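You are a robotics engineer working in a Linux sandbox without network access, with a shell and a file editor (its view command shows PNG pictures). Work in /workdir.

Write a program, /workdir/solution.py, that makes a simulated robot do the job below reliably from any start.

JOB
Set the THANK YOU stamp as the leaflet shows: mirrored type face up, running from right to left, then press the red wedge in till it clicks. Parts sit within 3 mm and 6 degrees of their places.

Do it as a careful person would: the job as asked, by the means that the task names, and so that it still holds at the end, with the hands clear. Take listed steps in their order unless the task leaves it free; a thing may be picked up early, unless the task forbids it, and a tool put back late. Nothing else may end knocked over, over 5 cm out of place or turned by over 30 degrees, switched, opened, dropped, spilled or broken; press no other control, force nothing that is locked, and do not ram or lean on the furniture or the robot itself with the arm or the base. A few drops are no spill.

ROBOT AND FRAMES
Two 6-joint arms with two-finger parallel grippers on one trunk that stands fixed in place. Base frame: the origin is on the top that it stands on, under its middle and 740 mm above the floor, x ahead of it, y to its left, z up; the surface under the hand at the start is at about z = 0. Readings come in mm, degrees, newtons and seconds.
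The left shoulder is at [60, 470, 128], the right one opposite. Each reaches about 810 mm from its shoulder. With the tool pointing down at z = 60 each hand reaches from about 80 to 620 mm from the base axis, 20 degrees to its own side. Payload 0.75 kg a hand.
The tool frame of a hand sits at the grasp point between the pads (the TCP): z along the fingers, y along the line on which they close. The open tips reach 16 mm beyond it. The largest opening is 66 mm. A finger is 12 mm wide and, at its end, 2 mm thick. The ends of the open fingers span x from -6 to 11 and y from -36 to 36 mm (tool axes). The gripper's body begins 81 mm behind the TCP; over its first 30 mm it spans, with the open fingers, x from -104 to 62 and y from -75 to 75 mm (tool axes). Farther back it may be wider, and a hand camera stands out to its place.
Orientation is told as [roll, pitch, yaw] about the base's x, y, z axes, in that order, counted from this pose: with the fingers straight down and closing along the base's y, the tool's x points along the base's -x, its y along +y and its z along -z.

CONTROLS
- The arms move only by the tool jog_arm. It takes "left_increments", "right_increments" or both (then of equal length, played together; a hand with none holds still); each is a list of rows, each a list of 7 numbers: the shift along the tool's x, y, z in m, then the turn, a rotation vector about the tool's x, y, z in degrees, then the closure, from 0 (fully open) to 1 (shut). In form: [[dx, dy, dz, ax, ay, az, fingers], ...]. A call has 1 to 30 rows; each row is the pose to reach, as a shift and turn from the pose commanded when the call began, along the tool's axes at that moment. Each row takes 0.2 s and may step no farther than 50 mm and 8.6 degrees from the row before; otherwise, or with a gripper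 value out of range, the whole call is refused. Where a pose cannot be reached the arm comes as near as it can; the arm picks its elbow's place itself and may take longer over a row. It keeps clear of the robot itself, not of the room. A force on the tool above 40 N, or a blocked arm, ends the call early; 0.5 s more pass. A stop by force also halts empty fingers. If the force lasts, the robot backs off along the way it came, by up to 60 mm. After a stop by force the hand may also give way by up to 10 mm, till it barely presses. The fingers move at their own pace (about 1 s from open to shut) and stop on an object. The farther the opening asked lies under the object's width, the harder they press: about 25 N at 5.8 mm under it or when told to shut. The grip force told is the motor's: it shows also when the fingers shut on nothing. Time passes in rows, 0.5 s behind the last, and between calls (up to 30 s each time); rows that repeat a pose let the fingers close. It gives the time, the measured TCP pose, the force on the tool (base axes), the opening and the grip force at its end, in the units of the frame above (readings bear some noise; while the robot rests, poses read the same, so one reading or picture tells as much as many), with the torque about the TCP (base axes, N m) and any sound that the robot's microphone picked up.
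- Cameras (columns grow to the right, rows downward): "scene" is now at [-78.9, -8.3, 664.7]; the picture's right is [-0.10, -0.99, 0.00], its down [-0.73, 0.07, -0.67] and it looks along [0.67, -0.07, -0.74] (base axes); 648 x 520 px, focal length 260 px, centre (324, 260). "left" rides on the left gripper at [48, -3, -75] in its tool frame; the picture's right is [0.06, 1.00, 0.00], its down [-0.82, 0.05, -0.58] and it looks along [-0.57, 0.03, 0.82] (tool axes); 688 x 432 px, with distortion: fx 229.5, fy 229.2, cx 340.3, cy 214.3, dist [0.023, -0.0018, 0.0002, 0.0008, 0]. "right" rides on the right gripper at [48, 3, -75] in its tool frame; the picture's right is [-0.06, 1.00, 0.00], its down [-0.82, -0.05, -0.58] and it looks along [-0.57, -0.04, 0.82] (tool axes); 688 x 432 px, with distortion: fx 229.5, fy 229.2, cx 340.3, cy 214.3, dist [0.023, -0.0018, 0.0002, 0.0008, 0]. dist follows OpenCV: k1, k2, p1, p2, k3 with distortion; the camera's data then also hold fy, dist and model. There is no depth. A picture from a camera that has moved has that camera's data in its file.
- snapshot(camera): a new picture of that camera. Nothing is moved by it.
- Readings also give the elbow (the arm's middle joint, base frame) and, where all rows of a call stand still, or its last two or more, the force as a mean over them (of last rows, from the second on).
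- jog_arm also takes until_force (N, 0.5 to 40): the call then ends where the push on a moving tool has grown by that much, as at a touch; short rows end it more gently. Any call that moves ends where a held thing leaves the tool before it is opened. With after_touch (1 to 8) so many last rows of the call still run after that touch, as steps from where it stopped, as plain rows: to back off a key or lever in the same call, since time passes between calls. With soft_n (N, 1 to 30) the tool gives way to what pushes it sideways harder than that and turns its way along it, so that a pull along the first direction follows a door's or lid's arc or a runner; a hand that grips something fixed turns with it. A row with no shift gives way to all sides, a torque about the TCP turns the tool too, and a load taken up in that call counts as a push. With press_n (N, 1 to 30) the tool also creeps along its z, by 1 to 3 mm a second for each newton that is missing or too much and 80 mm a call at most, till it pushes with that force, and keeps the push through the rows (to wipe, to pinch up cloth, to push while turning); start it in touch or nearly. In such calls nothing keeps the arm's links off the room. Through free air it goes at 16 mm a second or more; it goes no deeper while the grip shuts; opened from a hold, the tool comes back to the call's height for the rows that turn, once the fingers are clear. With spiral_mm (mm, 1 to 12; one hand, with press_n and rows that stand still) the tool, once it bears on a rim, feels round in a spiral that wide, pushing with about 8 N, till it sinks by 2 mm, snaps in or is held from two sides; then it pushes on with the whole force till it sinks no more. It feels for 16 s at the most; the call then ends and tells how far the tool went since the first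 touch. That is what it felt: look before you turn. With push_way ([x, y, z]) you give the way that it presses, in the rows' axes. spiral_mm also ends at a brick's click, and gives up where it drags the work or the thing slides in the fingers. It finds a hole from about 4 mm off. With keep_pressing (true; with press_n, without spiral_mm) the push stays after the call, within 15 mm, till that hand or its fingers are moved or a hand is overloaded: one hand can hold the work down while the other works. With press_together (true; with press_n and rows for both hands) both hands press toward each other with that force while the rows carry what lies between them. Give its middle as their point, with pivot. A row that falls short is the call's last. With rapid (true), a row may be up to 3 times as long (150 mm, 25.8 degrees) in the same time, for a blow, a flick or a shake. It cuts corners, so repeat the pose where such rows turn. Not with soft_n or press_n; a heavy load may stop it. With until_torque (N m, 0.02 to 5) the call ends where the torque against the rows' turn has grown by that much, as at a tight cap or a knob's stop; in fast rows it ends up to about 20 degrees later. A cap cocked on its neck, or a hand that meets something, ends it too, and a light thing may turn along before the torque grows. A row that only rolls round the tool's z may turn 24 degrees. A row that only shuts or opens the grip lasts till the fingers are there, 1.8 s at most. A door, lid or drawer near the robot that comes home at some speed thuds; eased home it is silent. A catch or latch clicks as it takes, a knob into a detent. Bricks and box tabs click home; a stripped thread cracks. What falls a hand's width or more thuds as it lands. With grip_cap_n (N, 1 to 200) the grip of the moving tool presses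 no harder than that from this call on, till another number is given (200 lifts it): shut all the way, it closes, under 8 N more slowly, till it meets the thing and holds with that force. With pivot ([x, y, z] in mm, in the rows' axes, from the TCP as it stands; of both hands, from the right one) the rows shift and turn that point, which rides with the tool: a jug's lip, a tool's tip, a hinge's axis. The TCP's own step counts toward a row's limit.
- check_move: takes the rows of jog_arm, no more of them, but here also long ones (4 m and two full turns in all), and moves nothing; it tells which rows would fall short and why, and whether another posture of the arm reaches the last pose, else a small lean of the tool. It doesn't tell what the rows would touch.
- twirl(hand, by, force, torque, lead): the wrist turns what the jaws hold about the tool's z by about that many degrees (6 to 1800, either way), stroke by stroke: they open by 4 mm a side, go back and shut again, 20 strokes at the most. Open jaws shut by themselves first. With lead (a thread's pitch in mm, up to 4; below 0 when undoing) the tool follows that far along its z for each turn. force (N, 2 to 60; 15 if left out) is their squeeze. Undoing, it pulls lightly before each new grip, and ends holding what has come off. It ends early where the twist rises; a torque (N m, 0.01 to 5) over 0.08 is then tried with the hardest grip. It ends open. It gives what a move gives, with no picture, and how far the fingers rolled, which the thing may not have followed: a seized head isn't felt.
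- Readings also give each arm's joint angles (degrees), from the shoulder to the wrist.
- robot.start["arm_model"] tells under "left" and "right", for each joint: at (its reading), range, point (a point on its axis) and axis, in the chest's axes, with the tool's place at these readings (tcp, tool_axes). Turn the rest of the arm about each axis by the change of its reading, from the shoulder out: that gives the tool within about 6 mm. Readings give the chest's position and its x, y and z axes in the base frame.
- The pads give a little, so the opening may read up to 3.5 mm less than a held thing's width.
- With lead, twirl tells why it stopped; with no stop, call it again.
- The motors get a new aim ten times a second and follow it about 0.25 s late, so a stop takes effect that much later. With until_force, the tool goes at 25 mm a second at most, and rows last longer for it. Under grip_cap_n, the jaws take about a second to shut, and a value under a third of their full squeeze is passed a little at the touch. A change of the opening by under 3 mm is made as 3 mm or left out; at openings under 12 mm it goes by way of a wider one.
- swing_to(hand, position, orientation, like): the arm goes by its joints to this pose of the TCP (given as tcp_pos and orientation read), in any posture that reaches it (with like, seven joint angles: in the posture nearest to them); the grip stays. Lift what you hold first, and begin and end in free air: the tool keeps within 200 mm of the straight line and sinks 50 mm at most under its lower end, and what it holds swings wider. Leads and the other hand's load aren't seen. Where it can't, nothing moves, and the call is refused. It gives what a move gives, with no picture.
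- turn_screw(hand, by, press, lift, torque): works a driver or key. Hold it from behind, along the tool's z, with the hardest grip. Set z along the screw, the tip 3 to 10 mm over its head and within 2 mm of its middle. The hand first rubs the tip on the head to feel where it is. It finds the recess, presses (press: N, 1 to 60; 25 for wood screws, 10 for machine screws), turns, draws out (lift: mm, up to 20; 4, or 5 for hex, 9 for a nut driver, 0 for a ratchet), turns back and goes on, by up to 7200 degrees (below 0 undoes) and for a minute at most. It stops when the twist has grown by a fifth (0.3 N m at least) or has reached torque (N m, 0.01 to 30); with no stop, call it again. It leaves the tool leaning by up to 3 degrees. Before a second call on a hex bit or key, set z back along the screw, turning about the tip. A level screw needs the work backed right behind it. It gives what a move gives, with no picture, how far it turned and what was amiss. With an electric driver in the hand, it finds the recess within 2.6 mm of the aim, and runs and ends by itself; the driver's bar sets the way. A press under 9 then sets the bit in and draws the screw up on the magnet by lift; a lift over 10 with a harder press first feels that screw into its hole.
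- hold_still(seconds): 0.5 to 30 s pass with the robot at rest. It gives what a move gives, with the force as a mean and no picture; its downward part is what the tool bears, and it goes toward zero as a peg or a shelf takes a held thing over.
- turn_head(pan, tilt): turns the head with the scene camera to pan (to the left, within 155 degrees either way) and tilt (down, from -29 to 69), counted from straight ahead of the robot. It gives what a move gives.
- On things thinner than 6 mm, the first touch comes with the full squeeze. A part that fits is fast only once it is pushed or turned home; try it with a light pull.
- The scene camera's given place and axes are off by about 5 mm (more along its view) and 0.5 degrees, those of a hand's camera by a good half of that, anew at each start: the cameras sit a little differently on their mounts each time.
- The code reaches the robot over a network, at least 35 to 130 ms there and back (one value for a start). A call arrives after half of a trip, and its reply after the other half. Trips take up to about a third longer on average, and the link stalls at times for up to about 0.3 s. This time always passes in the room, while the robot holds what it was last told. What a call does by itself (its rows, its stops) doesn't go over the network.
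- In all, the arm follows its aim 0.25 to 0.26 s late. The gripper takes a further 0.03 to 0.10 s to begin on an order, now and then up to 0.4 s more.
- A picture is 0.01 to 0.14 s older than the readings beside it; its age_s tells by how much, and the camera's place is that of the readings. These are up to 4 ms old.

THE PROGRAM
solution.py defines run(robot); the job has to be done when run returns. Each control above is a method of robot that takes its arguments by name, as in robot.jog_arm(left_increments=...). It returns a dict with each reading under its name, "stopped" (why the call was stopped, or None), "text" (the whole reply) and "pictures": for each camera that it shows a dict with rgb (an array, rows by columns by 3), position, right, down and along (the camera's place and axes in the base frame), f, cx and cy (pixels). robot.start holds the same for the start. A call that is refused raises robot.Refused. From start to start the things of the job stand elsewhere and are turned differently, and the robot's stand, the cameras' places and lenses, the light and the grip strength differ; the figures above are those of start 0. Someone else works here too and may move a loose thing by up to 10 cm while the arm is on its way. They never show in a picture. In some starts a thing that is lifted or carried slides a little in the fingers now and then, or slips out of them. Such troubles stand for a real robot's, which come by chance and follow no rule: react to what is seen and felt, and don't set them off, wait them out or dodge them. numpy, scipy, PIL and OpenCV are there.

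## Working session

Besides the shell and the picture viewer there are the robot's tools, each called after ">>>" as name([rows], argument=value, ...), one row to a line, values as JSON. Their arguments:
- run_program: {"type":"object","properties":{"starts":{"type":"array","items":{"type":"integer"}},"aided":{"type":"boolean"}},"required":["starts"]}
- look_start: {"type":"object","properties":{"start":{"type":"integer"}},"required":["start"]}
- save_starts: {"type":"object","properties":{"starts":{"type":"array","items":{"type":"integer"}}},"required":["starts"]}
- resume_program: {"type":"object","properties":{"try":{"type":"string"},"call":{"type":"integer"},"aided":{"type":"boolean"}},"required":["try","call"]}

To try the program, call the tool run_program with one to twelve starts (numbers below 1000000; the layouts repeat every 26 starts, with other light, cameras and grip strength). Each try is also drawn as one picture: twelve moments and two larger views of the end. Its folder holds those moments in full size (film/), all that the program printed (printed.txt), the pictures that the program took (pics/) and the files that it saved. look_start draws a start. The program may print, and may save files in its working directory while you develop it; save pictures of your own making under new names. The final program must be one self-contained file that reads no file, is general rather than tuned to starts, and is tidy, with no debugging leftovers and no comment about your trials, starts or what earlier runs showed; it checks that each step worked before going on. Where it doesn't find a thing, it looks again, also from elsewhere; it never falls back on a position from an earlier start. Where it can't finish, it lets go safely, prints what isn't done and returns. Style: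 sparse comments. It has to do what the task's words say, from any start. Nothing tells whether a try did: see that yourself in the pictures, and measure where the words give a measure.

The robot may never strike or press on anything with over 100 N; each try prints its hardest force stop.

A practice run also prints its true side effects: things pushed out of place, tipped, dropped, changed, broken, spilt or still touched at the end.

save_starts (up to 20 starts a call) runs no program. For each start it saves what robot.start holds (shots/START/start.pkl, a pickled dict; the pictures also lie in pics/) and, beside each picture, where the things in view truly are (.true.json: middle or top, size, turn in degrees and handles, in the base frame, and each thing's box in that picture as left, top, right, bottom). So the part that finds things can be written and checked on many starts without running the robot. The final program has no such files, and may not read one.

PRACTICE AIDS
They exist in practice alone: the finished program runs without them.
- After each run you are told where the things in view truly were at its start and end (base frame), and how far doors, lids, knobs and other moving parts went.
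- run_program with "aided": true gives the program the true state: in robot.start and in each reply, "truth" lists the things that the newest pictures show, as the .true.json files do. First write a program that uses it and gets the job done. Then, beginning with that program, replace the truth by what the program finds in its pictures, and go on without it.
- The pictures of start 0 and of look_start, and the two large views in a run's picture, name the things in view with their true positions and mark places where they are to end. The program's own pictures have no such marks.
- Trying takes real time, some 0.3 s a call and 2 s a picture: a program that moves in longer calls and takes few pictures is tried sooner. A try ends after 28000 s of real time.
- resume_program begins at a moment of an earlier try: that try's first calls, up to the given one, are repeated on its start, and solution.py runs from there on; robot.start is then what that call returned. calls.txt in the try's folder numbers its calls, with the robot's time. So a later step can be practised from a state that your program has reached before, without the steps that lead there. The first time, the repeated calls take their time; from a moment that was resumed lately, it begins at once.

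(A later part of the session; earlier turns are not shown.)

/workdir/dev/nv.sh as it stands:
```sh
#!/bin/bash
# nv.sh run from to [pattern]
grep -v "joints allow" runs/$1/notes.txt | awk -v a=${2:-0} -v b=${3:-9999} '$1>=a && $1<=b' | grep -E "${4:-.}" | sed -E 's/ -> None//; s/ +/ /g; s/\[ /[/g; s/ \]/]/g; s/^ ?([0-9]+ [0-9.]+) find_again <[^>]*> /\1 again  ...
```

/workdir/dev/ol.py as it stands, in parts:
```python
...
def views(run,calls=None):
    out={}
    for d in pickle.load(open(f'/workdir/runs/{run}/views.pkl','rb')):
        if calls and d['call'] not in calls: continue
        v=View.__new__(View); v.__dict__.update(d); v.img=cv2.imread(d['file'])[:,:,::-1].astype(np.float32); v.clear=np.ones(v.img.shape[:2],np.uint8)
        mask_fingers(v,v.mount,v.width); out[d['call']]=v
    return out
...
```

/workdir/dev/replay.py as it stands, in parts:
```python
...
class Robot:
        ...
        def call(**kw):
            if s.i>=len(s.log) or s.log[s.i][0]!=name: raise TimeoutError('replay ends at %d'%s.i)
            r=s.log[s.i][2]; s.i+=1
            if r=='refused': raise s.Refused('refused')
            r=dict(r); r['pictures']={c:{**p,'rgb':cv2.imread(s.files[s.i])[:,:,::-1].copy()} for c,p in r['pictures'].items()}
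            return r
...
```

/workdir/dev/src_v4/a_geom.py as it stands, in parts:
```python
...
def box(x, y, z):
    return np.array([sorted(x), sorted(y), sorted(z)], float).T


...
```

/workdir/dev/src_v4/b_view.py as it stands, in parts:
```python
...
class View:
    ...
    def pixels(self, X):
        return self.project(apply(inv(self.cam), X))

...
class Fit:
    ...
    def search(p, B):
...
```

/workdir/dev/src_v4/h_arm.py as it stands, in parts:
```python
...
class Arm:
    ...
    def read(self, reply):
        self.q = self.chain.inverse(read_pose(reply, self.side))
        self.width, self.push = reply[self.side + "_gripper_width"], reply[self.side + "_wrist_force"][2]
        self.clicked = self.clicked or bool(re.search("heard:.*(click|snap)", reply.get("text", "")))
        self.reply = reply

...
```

```bash
cd /workdir; W=210 dev/nv.sh 025_start1 210 290 | grep -vE "lower|reaches|  look" | head -70
```

```text
213 365.3 go [131.5 283.2 30.5] az116 lean0 8 miss [0.5 0. -0.8]  F[1.4, 0.4, 2.9] 
214 366.3 grip 0 22.8 
214 366.3 took True 
214 366.3 > set_in_row left [0. 9.5 32.5] az-90 lean0
215 370.6 DROP heart [-0. 15. 67.]
216 371.6 grip 30.8 31.0 
217 372.9 grip 0 0.0 
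217 372.9 MISHAP set_in_row dropped
217 372.9 > recover
218 374.1 > survey heart
221 383.5 travel [17.3 21.5 132.6] az-150 lean0 66.0 miss [-1.9 0.1 -1.5]  F[0.5, -2.0, 1.8] 
222 383.5 look_at [2.8 17.9 32.5] None -> view[-32. -1. 212.] 
224 390.4 travel [30.7 22.2 80.4] az0 lean25 66.0 miss [1.9 -0.2 0.5]  F[1.3, 2.0, 2.5] 
225 390.4 look_at [2.8 17.9 32.5] -> view[114. 18. 133.] 
225 390.4 examine [2.8 17.9 32.5] -> <heart [1.9 13.4 36.] yaw-91 tilt11 m0.97 q0.63 n2 | err [-0.1 0.4 0.5] yaw-90 tilt12> 
225 390.4 plan [1.9 13.4 36.] az-91 lean11 False -> <right ('heart', 'right', 0, 32) cost1.0 open36 FINAL [0. 9.5 32.5] az-90 lean0> 
225 390.4 > take <heart [1.9 13.4 36.] yaw-91 tilt11 m0.97 q0.63 n2 | err [-0.1 0.4 0.5] yaw-90 tilt12> <right ('heart', 'right', 0, 32) cost1.0 open36 FINAL [0. 9.5 32.5] az-90 lean0> 131
226 395.8 travel [13.8 20.1 97.8] az-91 lean11 36.0 miss [0.6 0.3 -0.6]  F[1.2, -0.1, 2.1] 
227 395.8 again view[24. -32. 178.] -> <heart [1.8 13.5 36.] yaw-91 tilt11 m0.98 q0.63 n3 | err [-0.2 0.5 0.5] yaw-90 tilt12> 
232 401.8 go [5.4 20.2 53.6] az-91 lean11 8 miss [-1.4 0.1 -0.1]  F[0.0, -0.5, 2.1] 
233 402.8 grip 0 22.8 
233 402.8 took True 
233 402.8 > set_in_row right [0. 9.5 32.5] az-90 lean0
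234 405.4 DROP heart [-0. 16. 67.]
235 406.5 grip 30.8 31.0 
236 407.8 grip 0 0.0 
236 407.8 MISHAP set_in_row dropped
236 407.8 > recover
237 409.0 > survey heart
240 417.6 travel [11.9 84.8 137.4] az150 lean0 66.0 miss [0. -0.2 0.5]  F[0.8, 0.0, 3.2] 
241 417.6 look_at [2.9 88.4 32.5] None -> view[-30. 107. 214.] 
243 424.7 travel [34.3 87.1 80.4] az0 lean25 66.0 miss [-0.3 0.9 -0.5]  F[0.0, -1.3, 2.7] 
244 424.7 look_at [2.9 88.4 32.5] -> view[110. 89. 129.] 
247 437.2 travel [7.1 60.6 80.4] az-90 lean25 66.0 miss [-2.6 0.2 -0.1]  F[0.4, 0.4, 3.5] 
248 437.2 look_at [2.9 88.4 32.5] -> view[1. -21. 131.] 
250 446.4 travel [4.2 119.8 80.4] az90 lean25 66.0 miss [-0.9 -0.3 0.9]  F[0.2, -0.5, 3.5] 
251 446.4 look_at [2.9 88.4 32.5] -> view[2. 195. 130.] 
251 446.4 examine [2.9 88.4 32.5] (4.3s)
252 450.7 travel [9.1 29.9 139.2] az90 lean15 66.0 miss [1.2 0.4 -0.9]  F[0.3, -0.5, 3.3] 
253 450.7 look_at [7.7 17.9 32.5] None -> view[9. 96. 199.] 
255 459.7 travel [11.9 -10. 80.4] az-90 lean25 66.0 miss [1.6 -0.4 0.6]  F[0.2, -0.3, 3.4] 
256 459.7 look_at [7.7 17.9 32.5] -> view[9. -92. 132.] 
256 459.7 examine [7.7 17.9 32.5] -> <heart [2.6 12.3 42.2] yaw-92 tilt15 m0.96 q0.60 n2 | err [0.8 3.2 0.2] yaw-91 tilt15> (2.3s)
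256 459.7 plan [2.6 12.3 42.2] az-92 lean15 False -> <right ('heart', 'right', 0, 32) cost1.1 open36 FINAL [0. 9.5 32.5] az-90 lean0> 
256 459.7 > take <heart [2.6 12.3 42.2] yaw-92 tilt15 m0.96 q0.60 n2 | err [0.8 3.2 0.2] yaw-91 tilt15> <right ('heart', 'right', 0, 32) cost1.1 open36 FINAL [0. 9.5 32.5] az-90 lean0> 131
257 463.9 travel [15.4 8.1 104.1] az-92 lean15 36.0 miss [0.2 0.3 -1.1]  F[0.0, -0.4, 3.3] 
258 463.9 again view[25. -57. 173.] -> <heart [2.5 12.3 42.2] yaw-92 tilt15 m0.98 q0.61 n3 | err [0.7 3.2 0.2] yaw-91 tilt15> 
262 468.2 go [6.3 15.7 60.7] az-92 lean15 8 miss [0.5 -0.1 1.1]  F[1.2, -1.6, 2.7] 
263 469.4 grip 0 22.8 
263 469.4 took True 
263 469.4 > set_in_row right [0. 9.5 32.5] az-90 lean0
264 472.1 travel [-0. 20.7 84.7] az-90 lean0 None miss [-0.4 0.1 -0.1]  F[1.0, 1.3, 3.8] 
265 472.1 look False [0. -0. 0. -0. 0. -0.]
265 472.1 see_load False [-0.3 -0.3 -1.1 0.3 0.8 0.2] err [1.1 3.5 0.4]
265 472.1 MISHAP set_in_row the part or the holder doesn't show
265 472.1 > recover
267 473.6 look False [0. -0. 0. 0. 0. 0.]
267 473.6 see_load False [0.2 -0.1 -0.4 0.8 -0. 0.2] err [0.7 1.9 0.3]
267 473.6 > set_aside right [66. 0. 20.5] az-90 lean0
268 476.4 travel [65.9 6.2 58.4] az-90 lean1 None miss [-0.4 0.1 -0.3]  F[-0.1, -0.1, 3.0] 
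269 476.4 see_load True [0.1 -0. -0.3 0.4 0.1 0.2] err [1.9 0.9 0.4]
271 479.3 go [66. 6.3 36.9] az-89 lean2 5 miss [1. 0.5 1.5]  F[-0.4, 0.1, 6.1] 
272 480.4 grip 30.8 31.0 
273 481.8 go [66.7 5.9 78.7] az-89 lean1 miss [2. 0.5 1.2]  F[-0.5, 1.3, -4.5] 
274 481.8 again view[66. -47. 160.] -> <heart [66.7 0.6 20.5] yaw-89 tilt0 flat m0.98 q0.68 n1 | err [0.7 0.5 0.] yaw-89 tilt0> 
274 481.8 > survey heart
276 486.1 plan [66.7 0.6 20.5] az-89 lean0 False -> <right ('heart', 'right', 0, 32) cost0.5 open36 FINAL [0. 9.5 32.5] az-90 lean0> 
276 486.1 > take <heart [66.7 0.6 20.5] yaw-89 tilt0 flat m0.98 q0.68 n1 | err [0.7 0.5 0.] yaw-89 tilt0> <right ('heart', 'right', 0, 32) cost0.5 open36 FINAL [0. 9.5 32.5] az-90 lean0> 131
277 491.2 travel [66.6 7.2 83.5] az-89 lean0 36.0 miss [0.4 0.3 0.5]  F[-0.2, 0.5, 3.2] 
278 491.2 again view[63. -45. 165.] -> <heart [66.6 0.7 20.5] yaw-90 tilt0 flat m0.99 q0.66 n2 | err [0.6 0.5 0.] yaw-89 tilt0> 
```

```bash
cd /workdir; W=210 dev/nv.sh 025_start4 68 125 | grep -vE "lower|reaches|travel| go " | head -50; echo; W=210 dev/nv.sh 025_start11 105 135 | grep -vE "lower|reaches|travel| go " | head -30;  echo; W=210 dev/nv.sh 025_start9 90 130 | grep -vE "lower|reaches|travel| go " | head -30
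```

```text
 68 111.3 DROP H [0. -61. 72.]
 69 112.4 grip 30.8 30.9 
 70 113.6 grip 0 0.0 
 70 113.6 MISHAP set_in_row dropped
 70 113.6 > recover
 71 114.8 > survey H
 75 123.9 look_at [2.1 -59.7 32.5] None -> view[-37. -127. 199.] 
 78 131.8 look_at [2.1 -59.7 32.5] -> view[2. 49. 131.] 
 78 131.8 examine [2.1 -59.7 32.5] -> <H [1.1 -63. 34.7] yaw90 tilt9 m0.91 q0.61 n2 | err [-0.9 0. -0.3] yaw90 tilt8> 
 78 131.8 plan [1.1 -63. 34.7] az90 lean9 False -> <right ('H', 'right', 1, 32) cost1.2 open36 FINAL [0. -66.7 32.5] az90 lean0> 
 78 131.8 > take <H [1.1 -63. 34.7] yaw90 tilt9 m0.91 q0.61 n2 | err [-0.9 0. -0.3] yaw90 tilt8> <right ('H', 'right', 1, 32) cost1.2 open36 FINAL [0. -66.7 32.5] az90 lean0> 131
81 140.7 again view[17. -100. 173.] -> <H [1.1 -63. 34.9] yaw90 tilt8 m0.95 q0.59 n3 | err [-0.9 0. -0.1] yaw90 tilt8> 
 86 145.9 grip 0 22.8 
86 145.9 took True 
 86 145.9 > set_in_row right [0. -66.7 32.5] az90 lean0
 87 148.2 DROP H [1. -61. 69.]
 88 149.5 grip 30.8 30.9 
 89 150.8 grip 0 0.0 
 89 150.8 MISHAP set_in_row dropped
 89 150.8 > recover
 90 152.0 > survey H
 94 160.7 look_at [-2.7 -59.7 32.5] None -> view[-3. -137. 200.] 
 97 168.6 look True [0.8 0. 0. -0. 0. 0.]
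 97 168.6 look_at [-2.7 -59.7 32.5] -> view[-1. 49. 131.] 
 99 174.5 look_at [-2.7 -59.7 32.5] -> view[107. -59. 130.] 
102 184.0 look_at [-2.7 -59.7 32.5] -> view[-110. -60. 152.] 
102 184.0 examine [-2.7 -59.7 32.5] (4.1s)
105 194.2 look_at [-51.7 -141.8 20.5] -> view[-51. -261. 128.] 
105 194.2 examine [-51.7 -141.8 20.5] (0.8s)
108 201.3 look_at [-66.3 317. 12.5] None -> view[-85. 351. 194.] 
111 209.1 look_at [-66.3 317. 12.5] -> view[-66. 192. 151.] 
111 209.1 examine [-66.3 317. 12.5] (1.2s)
114 221.2 look_at [-69.1 270.2 20.5] -> view[53. 270. 131.] 
114 221.2 examine [-69.1 270.2 20.5] (1.1s)
117 232.0 look_at [-19.4 272.7 20.5] -> view[-82. 167. 131.] 
117 232.0 examine [-19.4 272.7 20.5] (0.7s)
119 236.5 look_at [32.7 280.2 20.5] None -> view[52. 247. 201.] 
121 241.2 look_at [32.7 280.2 20.5] -> view[-73. 219. 130.] 
121 241.2 examine [32.7 280.2 20.5] (0.8s)
124 248.8 look_at [45.1 -191.5 20.5] None -> view[11. -210. 202.] 

105 188.2 grip 0 23.2 
105 188.2 took True 
105 188.2 > set_in_row right [0. -66.7 32.5] az90 lean0
106 189.7 DROP H [-1. -61. 70.]
107 190.7 grip 31.2 31.2 
108 191.9 grip 0 0.0 
108 191.9 MISHAP set_in_row dropped
108 191.9 > recover
109 193.1 > survey H
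113 202.1 look True [0.8 0.1 0. 0. -0. 0.]
113 202.1 look_at [-1.8 -55. 32.5] None -> view[-41. 13. 199.] 
116 209.7 look_at [-1.8 -55. 32.5] -> view[-1. -167. 132.] 
118 214.9 look_at [-1.8 -55. 32.5] -> view[95. -110. 132.] 
120 222.5 look_at [-1.8 -55. 32.5] -> view[-98. -111. 132.] 
120 222.5 examine [-1.8 -55. 32.5] (4.2s)
122 227.3 look_at [-59.6 -275.9 20.5] None -> view[-98. -275. 202.] 
125 234.2 look_at [-59.6 -275.9 20.5] -> view[49. -337. 133.] 
125 234.2 examine [-59.6 -275.9 20.5] (0.8s)
127 237.4 look_at [-78.5 -301.4 12.5] -> view[36. -368. 132.] 
127 237.4 examine [-78.5 -301.4 12.5] 
130 245.7 look_at [-69.5 275.1 20.5] None -> view[-103. 293. 203.] 
133 252.6 look_at [-69.5 275.1 20.5] -> view[56. 275. 133.] 
133 252.6 examine [-69.5 275.1 20.5] (0.8s)
135 257.2 look_at [0. -63. 33.] None -> view[40. 5. 199.] 

 91 208.3 grip 0 23.5 
91 208.3 took True 
 91 208.3 > set_aside left [-54. -45. 15.3] az120 lean90
 92 209.8 DROP T [-55. -28. 66.]
 93 210.8 grip 31.5 31.6 
 94 212.0 grip 0 0.0 
 94 212.0 MISHAP set_aside dropped
 94 212.0 > recover
 95 213.1 > survey T
 97 217.1 look_at [-91.6 27.7 12.5] None 
 97 217.1 examine [-91.6 27.7 12.5] 
 99 220.8 look_at [50.3 -188.7 20.5] None -> view[17. -208. 202.] 
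102 227.6 look_at [50.3 -188.7 20.5] -> view[167. -188. 125.] 
102 227.6 examine [50.3 -188.7 20.5] (0.8s)
104 231.4 look_at [-41.6 -268.1 20.5] None -> view[-3. -270. 202.] 
106 236.1 look_at [-41.6 -268.1 20.5] -> view[-42. -385. 125.] 
106 236.1 examine [-41.6 -268.1 20.5] (0.8s)
108 239.8 look_at [92.5 -292.9 20.5] None -> view[112. -326. 202.] 
110 246.2 look_at [92.5 -292.9 20.5] -> view[-9. -234. 126.] 
110 246.2 examine [92.5 -292.9 20.5] (1.0s)
112 250.1 look_at [0. -84. 33.] None -> view[-20. -50. 213.] 
114 255.6 look_at [0. -84. 33.] -> view[-51. -173. 126.] 
116 261.8 look_at [0. -84. 33.] -> view[89. -137. 126.] 
116 261.8 examine [0. -84. 33.] (1.9s)
118 267.4 look_at [0. -63. 33.] -> view[52. 24. 143.] 
118 267.4 examine [0. -63. 33.] (0.9s)
120 274.0 look_at [0. -42. 33.] -> view[52. -131. 126.] 
122 279.2 look_at [0. -42. 33.] -> view[-52. -133. 126.] 
125 289.0 look_at [0. -42. 33.] -> view[-54. 50. 129.] 
125 289.0 examine [0. -42. 33.] (4.0s)
```

```bash
cd /workdir; cat > dev/pic.py <<'E'
import sys,glob,re,cv2,numpy as np,json
# pic.py out scale run:call[:camera][:x0,y0,x1,y1] ...
def picfile(run,call,cam=None):
    L=open('/workdir/runs/%s/calls.txt'%run).read().split('\n')
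    return L
if __name__=='__main__':
    out,scale=sys.argv[1],float(sys.argv[2]); ims=[]
    for a in sys.argv[3:]:
        f,*box=a.split(':'); im=cv2.imread(f)
        if box: x0,y0,x1,y1=map(int,box[0].split(',')); im=im[y0:y1,x0:x1]
        ims.append(cv2.resize(im,None,fx=scale,fy=scale,interpolation=cv2.INTER_CUBIC))
    h=max(i.shape[0] for i in ims); w=max(i.shape[1] for i in ims); ims=[cv2.copyMakeBorder(i,0,h-i.shape[0],0,w-i.shape[1],0) for i in ims]
    n=max(1,min(len(ims),1700//w)); ims+=[0*ims[0]]*(-len(ims)%n)
    cv2.imwrite(out,np.vstack([np.hstack(ims[i:i+n]) for i in range(0,len(ims),n)]))
E
cat dev/replay.py | head -40; sed -n '94,102p' runs/025_start4/calls.txt | cut -c1-150; ls runs/025_start4/pics | grep png | awk -F_ '$1>80 && $1<110' | tr '\n' ' '
```

```text
"""replay.py RUN [solution]: feed a try's logged replies to its program; saves the calibrated views."""
import sys,pickle,cv2,numpy as np,types,os
import glob
def files(run):
    log=pickle.load(open(f'/workdir/runs/{run}/log.pkl','rb'))['log']
    F=sorted(glob.glob(f'/workdir/runs/{run}/pics/*.png'),key=lambda f:int(os.path.basename(f).split('_')[0]))[3:]
    calls=[i+1 for i,l in enumerate(log) if l[2]!='refused' and l[2]['pictures']]
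    assert len(calls)==len(F),(len(calls),len(F))
    return dict(zip(calls,F))
class Robot:
    class Refused(Exception): pass
    def __init__(s,run):
        s.run=run; d=pickle.load(open(f'/workdir/runs/{run}/log.pkl','rb')); s.log=d['log']; s.start=d['start']; s.i=0; s.files=files(run)
    def __getattr__(s,name):
        def call(**kw):
            if s.i>=len(s.log) or s.log[s.i][0]!=name: raise TimeoutError('replay ends at %d'%s.i)
            r=s.log[s.i][2]; s.i+=1
            if r=='refused': raise s.Refused('refused')
            r=dict(r); r['pictures']={c:{**p,'rgb':cv2.imread(s.files[s.i])[:,:,::-1].copy()} for c,p in r['pictures'].items()}
            return r
        return call
def replay(run,sol=None):
    m=types.ModuleType('sol'); sys.modules['sol']=m; G=m.__dict__
    exec(open(sol or f'/workdir/runs/{run}/solution.py').read(),G); G['OFFLINE']=True
    out=[]; look=G['Job'].look
    def spy(self,arm):
        v=look(self,arm); n=len(G['LOG'])
        out.append(dict(call=n,file=self.robot._r.files[n],side=arm.side,cam=v.cam,mount=arm.mount,width=arm.width,placed=v.placed,focal=v.focal,centre=v.centre,dist=v.dist,
             truth={k:G['true_at'](k) for k in G['TRUTH']},load=arm.load and (arm.load[0].name,arm.load[1]),parts={p.name:p.T for p in self.parts}))
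        return v
    G['Job'].look=spy
    G["LIMIT"]["time"]=float(os.environ.get("T",9999)); G["run"](Robot(run))
    return G,out
if __name__=='__main__':
    for run in sys.argv[1:]:
        G,out=replay(run); pickle.dump(out,open(f'/workdir/runs/{run}/views.pkl','wb')); print(run,len(out))
94 160.8 s snapshot
95 164.8 s jog_arm
96 168.6 s jog_arm
97 168.7 s snapshot
98 174.5 s jog_arm
99 174.6 s snapshot
100 181.8 s jog_arm
101 184.0 s jog_arm
102 184.2 s snapshot
091_scene.png 093_right.png 097_left.png 101_right.png 
```

```bash
cd /workdir; export OMP_NUM_THREADS=1; (python dev/replay.py 025_start4 025_start1 | tail -2) & (python dev/replay.py 025_start11 025_start9| tail -2); wait; cat > dev/crop.py <<'E'
"""crop.py out RUN:call[:x,y,z[:half]] ...  crops of calibrated hand views round a board point"""
import sys,pickle,cv2,numpy as np,glob
exec(''.join(open(f).read() for f in sorted(glob.glob('/workdir/src/[ab]*.py'))))
def load(run,call):
    d=next(v for v in pickle.load(open(f'/workdir/runs/{run}/views.pkl','rb')) if v['call']==call)
    v=View(dict(rgb=cv2.imread(d['file'])[:,:,::-1].copy(),f=d['focal'][0],fy=d['focal'][1],cx=d['centre'][0],cy=d['centre'][1],dist=d['dist'],right=d['cam'][:3,0],down=d['cam'][:3,1],along=d['cam'][:3,2],position=d['cam'][:3,3]))
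    return v,d
if __name__=='__main__':
    ims=[]
    for a in sys.argv[2:]:
        run,call,*rest=a.split(':'); v,d=load(run,int(call)); im=cv2.imread(d['file'])
        p=np.array(eval(rest[0])) if rest else np.array([0,0,30.]); h=int(rest[1]) if len(rest)>1 else 70
        u,w=np.rint(v.pixels(p)).astype(int); im=cv2.copyMakeBorder(im,400,400,400,400,0)[w+400-h:w+400+h,u+400-h:u+400+h]
        im=cv2.resize(im,(400,400),interpolation=cv2.INTER_CUBIC); cv2.putText(im,a[4:].split(':')[0]+' '+call,(5,15),0,.5,(0,0,255)); ims.append(im)
    n=min(4,len(ims)); ims+=[0*ims[0]]*(-len(ims)%n)
    cv2.imwrite(sys.argv[1],np.vstack([np.hstack(ims[i:i+n]) for i in range(0,len(ims),n)]))
E
python dev/crop.py /tmp/a.png 025_start4:{94,97,99,102}:0,-60,35:50 025_start11:{113,116,118,120}:0,-60,35:50 025_start1:{241,244,251,256}:0,30,35:130
```

```text
calls 465 sim 743 real 62 cpu 112 mishaps ['125 set_in_row dropped', '143 set_aside dropped', '217 set_in_row dropped', '236 set_in_row dropped', "265 set_in_row the part or the holder doesn't s", "285 set_in_row the part or the holder doesn't s", "305 set_in_row the part or the holder doesn't s", "325 set_in_row the part or the holder doesn't s"]
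025_start1 110
calls 219 sim 506 real 187 cpu 241 mishaps [' 51 set_in_row dropped', ' 72 set_aside dropped', ' 94 set_aside dropped']
025_start9 72
```

View /tmp/a.png

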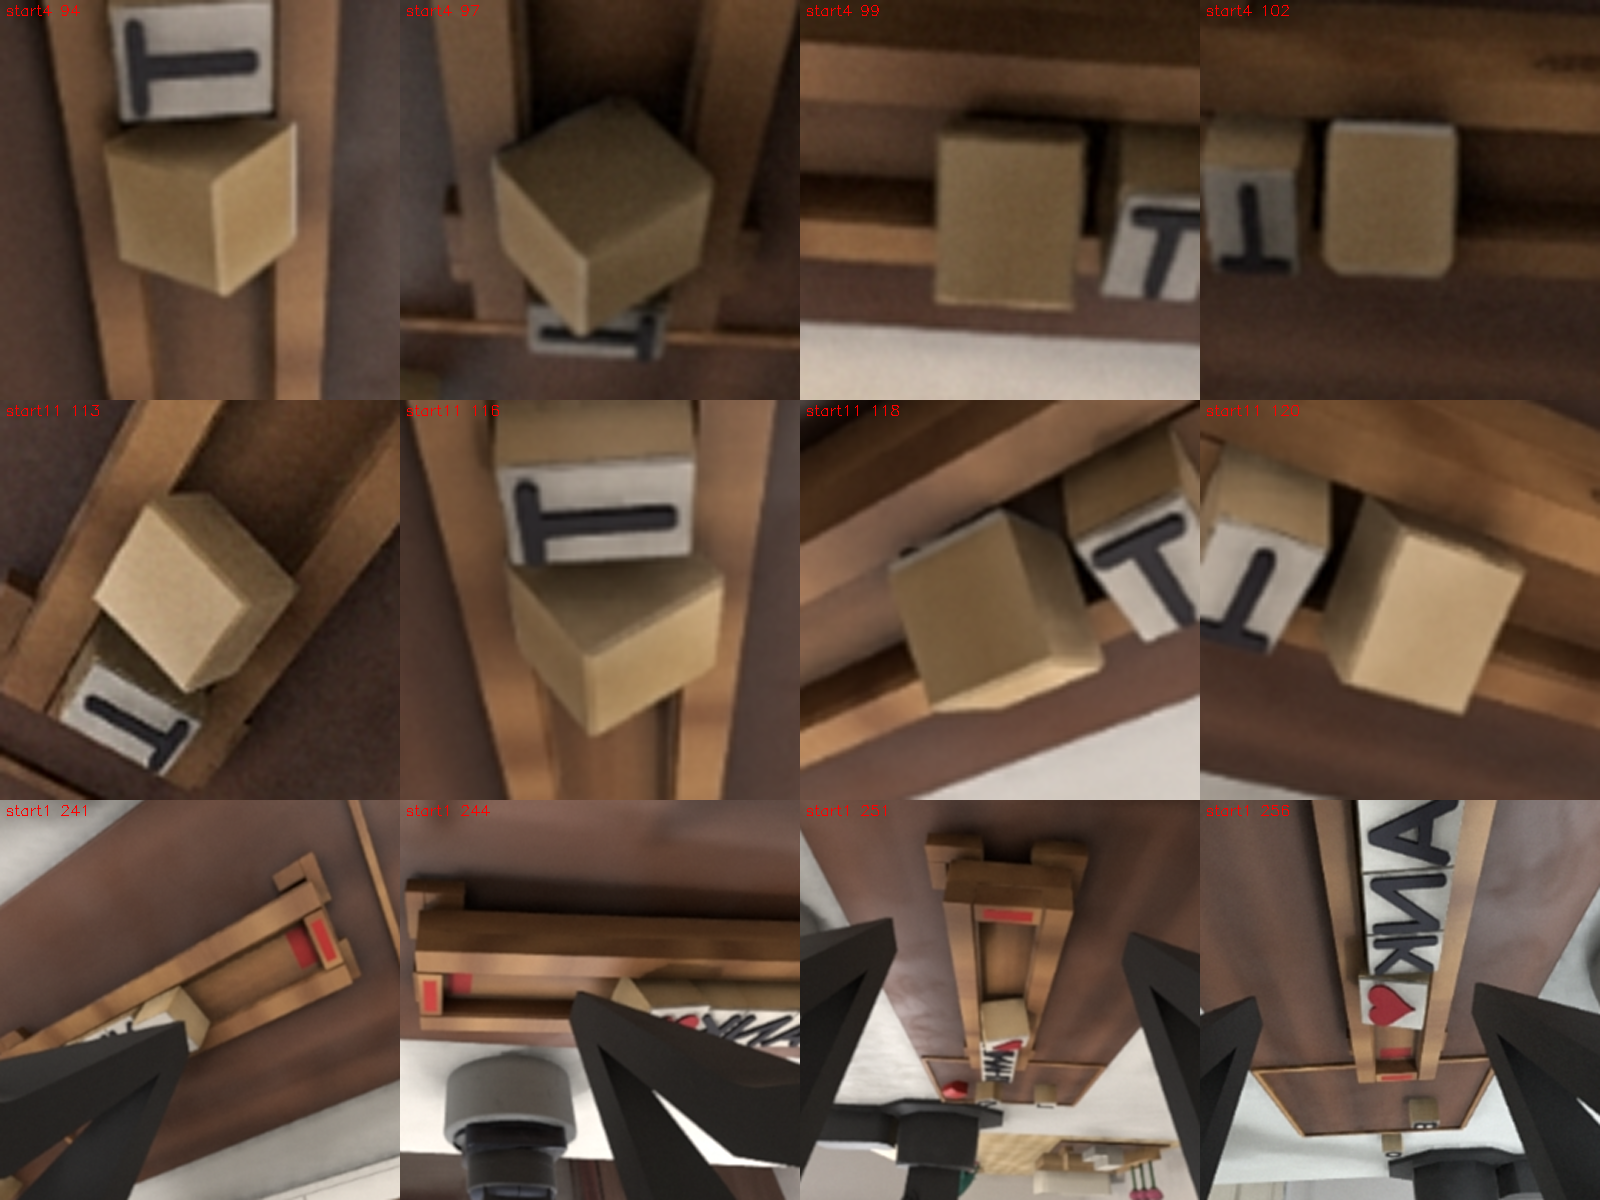

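```bash
cd /workdir; W=260 dev/nv.sh 025_start2 56 75 | grep -vE "reaches" | head -30; echo; W=210 dev/nv.sh 025_start7 262 300 | grep -vE "reaches" | head -40
```

```text
 57 105.8 travel [-38.6 -65.3 84.4] az-8 lean36 27.0 miss [-0. 0.2 -1.]  F[0.4, 0.4, 3.1] 
58 105.8 again view[-45. -64. 170.] -> <T [0.9 -72.8 36.7] yaw-100 tilt60 m0.89 q0.57 n3 | err [-0.1 0.2 0.2] yaw-99 tilt60> 
 61 108.3 lower [-22.8 -68.7 61.7] az-9 lean36 1.2 miss [-1. 0.6 -0.4]  F[-0.6, 2.0, 2.8] 
 62 109.6 go [-12.9 -70.4 48.] az-9 lean36 8 miss [-0.6 0.9 0.4]  F[0.4, 1.2, 1.7] 
 63 110.6 grip 0 14.3 
63 110.6 took True 
 63 110.6 > set_aside right [-54. -90. 20.5] az-90 lean0
 64 111.3 DROP T [0. -73. 49.]
 65 112.3 grip 22.3 22.3 
 66 113.2 grip 0 13.3 
 66 113.2 MISHAP set_aside dropped
 66 113.2 > recover
 67 114.8 TEXT jog_arm stopped in row 3 (right hand): the held thing left the tool; the commanded pose is now the measured one ['stopped in row 3 (right hand): the held thing left the tool; the commanded pose is now the measured one']
 67 114.8 MISHAP recover stopped in row 3 (right hand): the held thing left the tool; the commanded pose is now the measured one
 67 114.8 > recover
 69 116.8 > survey T
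 72 126.7 travel [-7.6 -88.3 139.2] az-120 lean15 66.0 miss [0.7 -0.1 -0.8]  F[0.0, -0.3, 2.7] 
 73 126.7 look_at [-1.9 -74.2 32.5] None -> view[-41. -142. 199.] 
 75 134.6 travel [2.5 -43.4 80.4] az90 lean25 66.0 miss [-1.3 -0.5 -2.4]  F[0.1, -1.5, 2.7] 

265 408.8 lower [138. 293.9 47.5] az-65 lean0 1.2 miss [0.1 0.9 0.1]  F[-0.1, -0.7, 2.9] 
266 410.2 go [138. 293.9 30.5] az-65 lean0 8 miss [-0.7 -0.7 -1.2]  F[1.3, -0.8, 2.8] 
267 411.4 grip 0 23.0 
267 411.4 took True 
267 411.4 > set_in_row left [0. 28.8 32.5] az-90 lean0
269 421.1 travel [0. 30.9 82.3] az90 lean0 None miss [-1.9 -0.1 -3.5]  F[-0.9, 2.4, 1.0] 
270 421.1 see_load True [0.2 -0.3 -0.9 -0.1 0.2 -0.3] err [-0.3 -0.1 -0.6]
273 425.6 lower [0.3 30.7 65.4] az90 lean0 1.5 miss [0. -0.7 1.7]  F[2.0, -1.3, 3.0] 
274 425.6 see_load True [0.1 -0. -0.2 -0.3 0.4 -0.2] err [0.2 0.4 -0.1]
278 431.6 lower [0.4 30.8 61.2] az90 lean1 0.8 miss [0.7 0.5 -2.9]  F[-2.8, 6.2, 0.1] 
279 433.0 go [0.4 30.8 48.2] az90 lean1 6 miss [-0.6 -0.5 3.1]  F[0.9, -1.8, 2.6] 
279 433.0 MISHAP set_in_row the part doesn't go in
279 433.0 > recover
281 434.4 see_load True [0.2 -0.1 -0.3 -0.3 -0.3 -0.1] err [-0.3 0.5 -0.4]
281 434.4 > set_aside left [-54. 45. 20.5] az-90 lean0
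282 437.5 travel [-53.5 42.5 55.9] az89 lean1 None miss [0.2 0.5 -0.9]  F[-0.4, -1.3, 3.3] 
283 437.5 see_load True [0. -0.1 -0. 0.1 0.3 -0.2] err [-1. 0.4 0.1]
284 438.8 lower [-53.5 42.6 42.9] az89 lean1 3 miss [0.6 0.1 -0.1]  F[-0.1, -2.8, 3.5] 
285 440.2 go [-53.5 42.6 34.7] az89 lean1 5 miss [0.7 0. 1.3]  F[1.1, -1.3, 5.2] 
286 441.2 grip 31.0 30.9 
287 442.6 go [-54.1 42.2 77.] az90 lean1 miss [-1. -1. 0.7]  F[-0.3, -0.6, -4.6] 
288 442.6 again view[-56. 89. 154.] -> <Y [-52.8 45.2 20.5] yaw-90 tilt0 flat m0.94 q0.64 n1 | err [-0.8 0.2 0.] yaw-90 tilt0> 
288 442.6 > survey Y
290 447.1 plan [-52.8 45.2 20.5] az-90 lean0 False -> <right ('Y', 'right', 0, 32) cost1.2 open36 FINAL [0. 28.8 32.5] az-90 lean0> 
290 447.1 > take <Y [-52.8 45.2 20.5] yaw-90 tilt0 flat m0.94 q0.64 n1 | err [-0.8 0.2 0.] yaw-90 tilt0> <right ('Y', 'right', 0, 32) cost1.2 open36 FINAL [0. 28.8 32.5] az-90 lean0> 131
291 452.5 travel [-52.8 51.7 83.5] az-90 lean0 36.0 miss [-0.5 -0.3 0.2]  F[0.2, 0.9, 4.4] 
292 452.5 again view[-54. 3. 159.] -> <Y [-52.9 45. 20.5] yaw-90 tilt0 flat m0.97 q0.62 n2 | err [-0.9 0. -0.] yaw-90 tilt0> 
296 456.7 lower [-52.8 51.5 55.5] az-90 lean0 1.2 miss [0.2 -0. -0.6]  F[-0.2, 0.9, 3.2] 
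297 458.1 go [-52.8 51.5 38.5] az-90 lean0 8 miss [1.5 0.9 1.7]  F[0.4, -0.1, 2.9] 
298 459.1 grip 0 23.0 
298 459.1 took True 
298 459.1 > set_in_row right [0. 28.8 32.5] az-90 lean0
299 461.8 travel [-0. 40.4 85.2] az-90 lean0 None miss [0.1 -0.2 1.2]  F[1.2, 2.1, 3.3] 
300 461.8 see_load True [0.2 0.3 -0.7 -0.3 0.5 0.2] err [-1.1 0.7 -0.2]
```

```bash
cd /workdir; python - <<'E'
import glob,re,numpy as np
for f in sorted(glob.glob('runs/0[12][0-9]_*/notes.txt')):
    if f<'runs/016': continue
    out=[];n=0;first=False
    for l in open(f):
        if 'take' in l and '-> True' in l: n+=1; first=True
        m=re.search(r'see_load True \[([^\]]*)\]',l)
        if m:
            v=np.array(m.group(1).split(),float)
            if np.abs(v[:3]).max()>1.6: out.append((n,int(l.split()[0]),first,v[:3].tolist()))
            first=False
    if n>5: print(f[5:-10],n,out)
E
```

```text
016_start0 15 [(1, 44, True, [-0.0, -0.0, -2.2]), (3, 77, True, [0.4, -0.1, -3.1]), (5, 116, True, [1.2, -0.1, -2.7]), (8, 163, True, [0.3, -0.2, -3.1]), (13, 272, True, [-0.7, -0.1, 1.7])]
016_start1 10 [(1, 48, True, [1.3, -0.1, -1.9]), (5, 119, True, [1.7, 0.3, -1.4])]
016_start20 12 [(4, 99, True, [0.5, -0.1, -2.1]), (8, 175, True, [-0.4, 0.1, -1.7])]
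016_start22 11 [(2, 62, True, [-0.2, -0.2, -2.1]), (6, 147, True, [0.3, 0.3, -1.7])]
016_start7 13 [(2, 59, True, [0.9, 0.0, -2.5]), (4, 95, True, [1.9, 0.0, -3.7]), (5, 114, True, [0.9, -0.0, -2.4]), (6, 135, True, [0.1, -0.1, -1.7])]
016_start8 18 [(10, 195, True, [0.4, 0.1, -1.9])]
016_start9 12 [(1, 49, True, [1.4, 0.2, 2.0]), (3, 89, True, [0.2, 0.0, 1.9]), (5, 134, True, [2.2, 0.0, -3.3])]
018_start1 13 []
018_start10 12 []
018_start11 14 [(6, 155, True, [-1.3, 0.4, -1.8])]
018_start12 12 [(1, 44, True, [-0.6, 0.1, -1.8]), (5, 120, True, [-1.5, 0.2, -1.9])]
018_start2 14 []
018_start3 16 []
018_start4 13 [(7, 169, True, [0.4, 0.3, -1.7])]
018_start5 9 []
018_start6 13 []
018_start8 11 []
024_start13 12 [(4, 108, True, [0.0, 0.0, -1.9])]
024_start14 16 [(12, 283, True, [0.9, -0.3, 2.4])]
024_start15 11 []
024_start16 14 [(1, 46, True, [-0.2, 0.1, -1.7]), (4, 117, True, [-0.1, 0.1, -2.4]), (14, 314, True, [-0.3, 0.1, -1.7])]
024_start17 13 []
024_start18 14 []
024_start19 13 [(4, 102, True, [-0.2, 0.2, -1.9])]
024_start21 12 []
024_start23 11 []
024_start24 14 [(1, 47, True, [0.4, 0.1, -1.9])]
024_start25 12 [(9, 209, True, [0.0, -0.1, -2.2]), (11, 245, True, [1.9, -0.1, 1.3])]
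024_start83 12 []
025_start0 20 [(9, 193, True, [0.7, 0.0, -1.7])]
025_start1 22 [(7, 162, True, [0.2, -0.1, -1.7])]
025_start10 16 [(2, 66, True, [-0.6, -0.2, -1.8])]
025_start12 17 []
025_start2 20 []
025_start3 23 [(11, 233, True, [-0.3, -0.2, -1.7])]
025_start6 16 []
025_start7 19 [(10, 208, True, [0.2, 0.0, -1.7])]
025_start8 16 []
```

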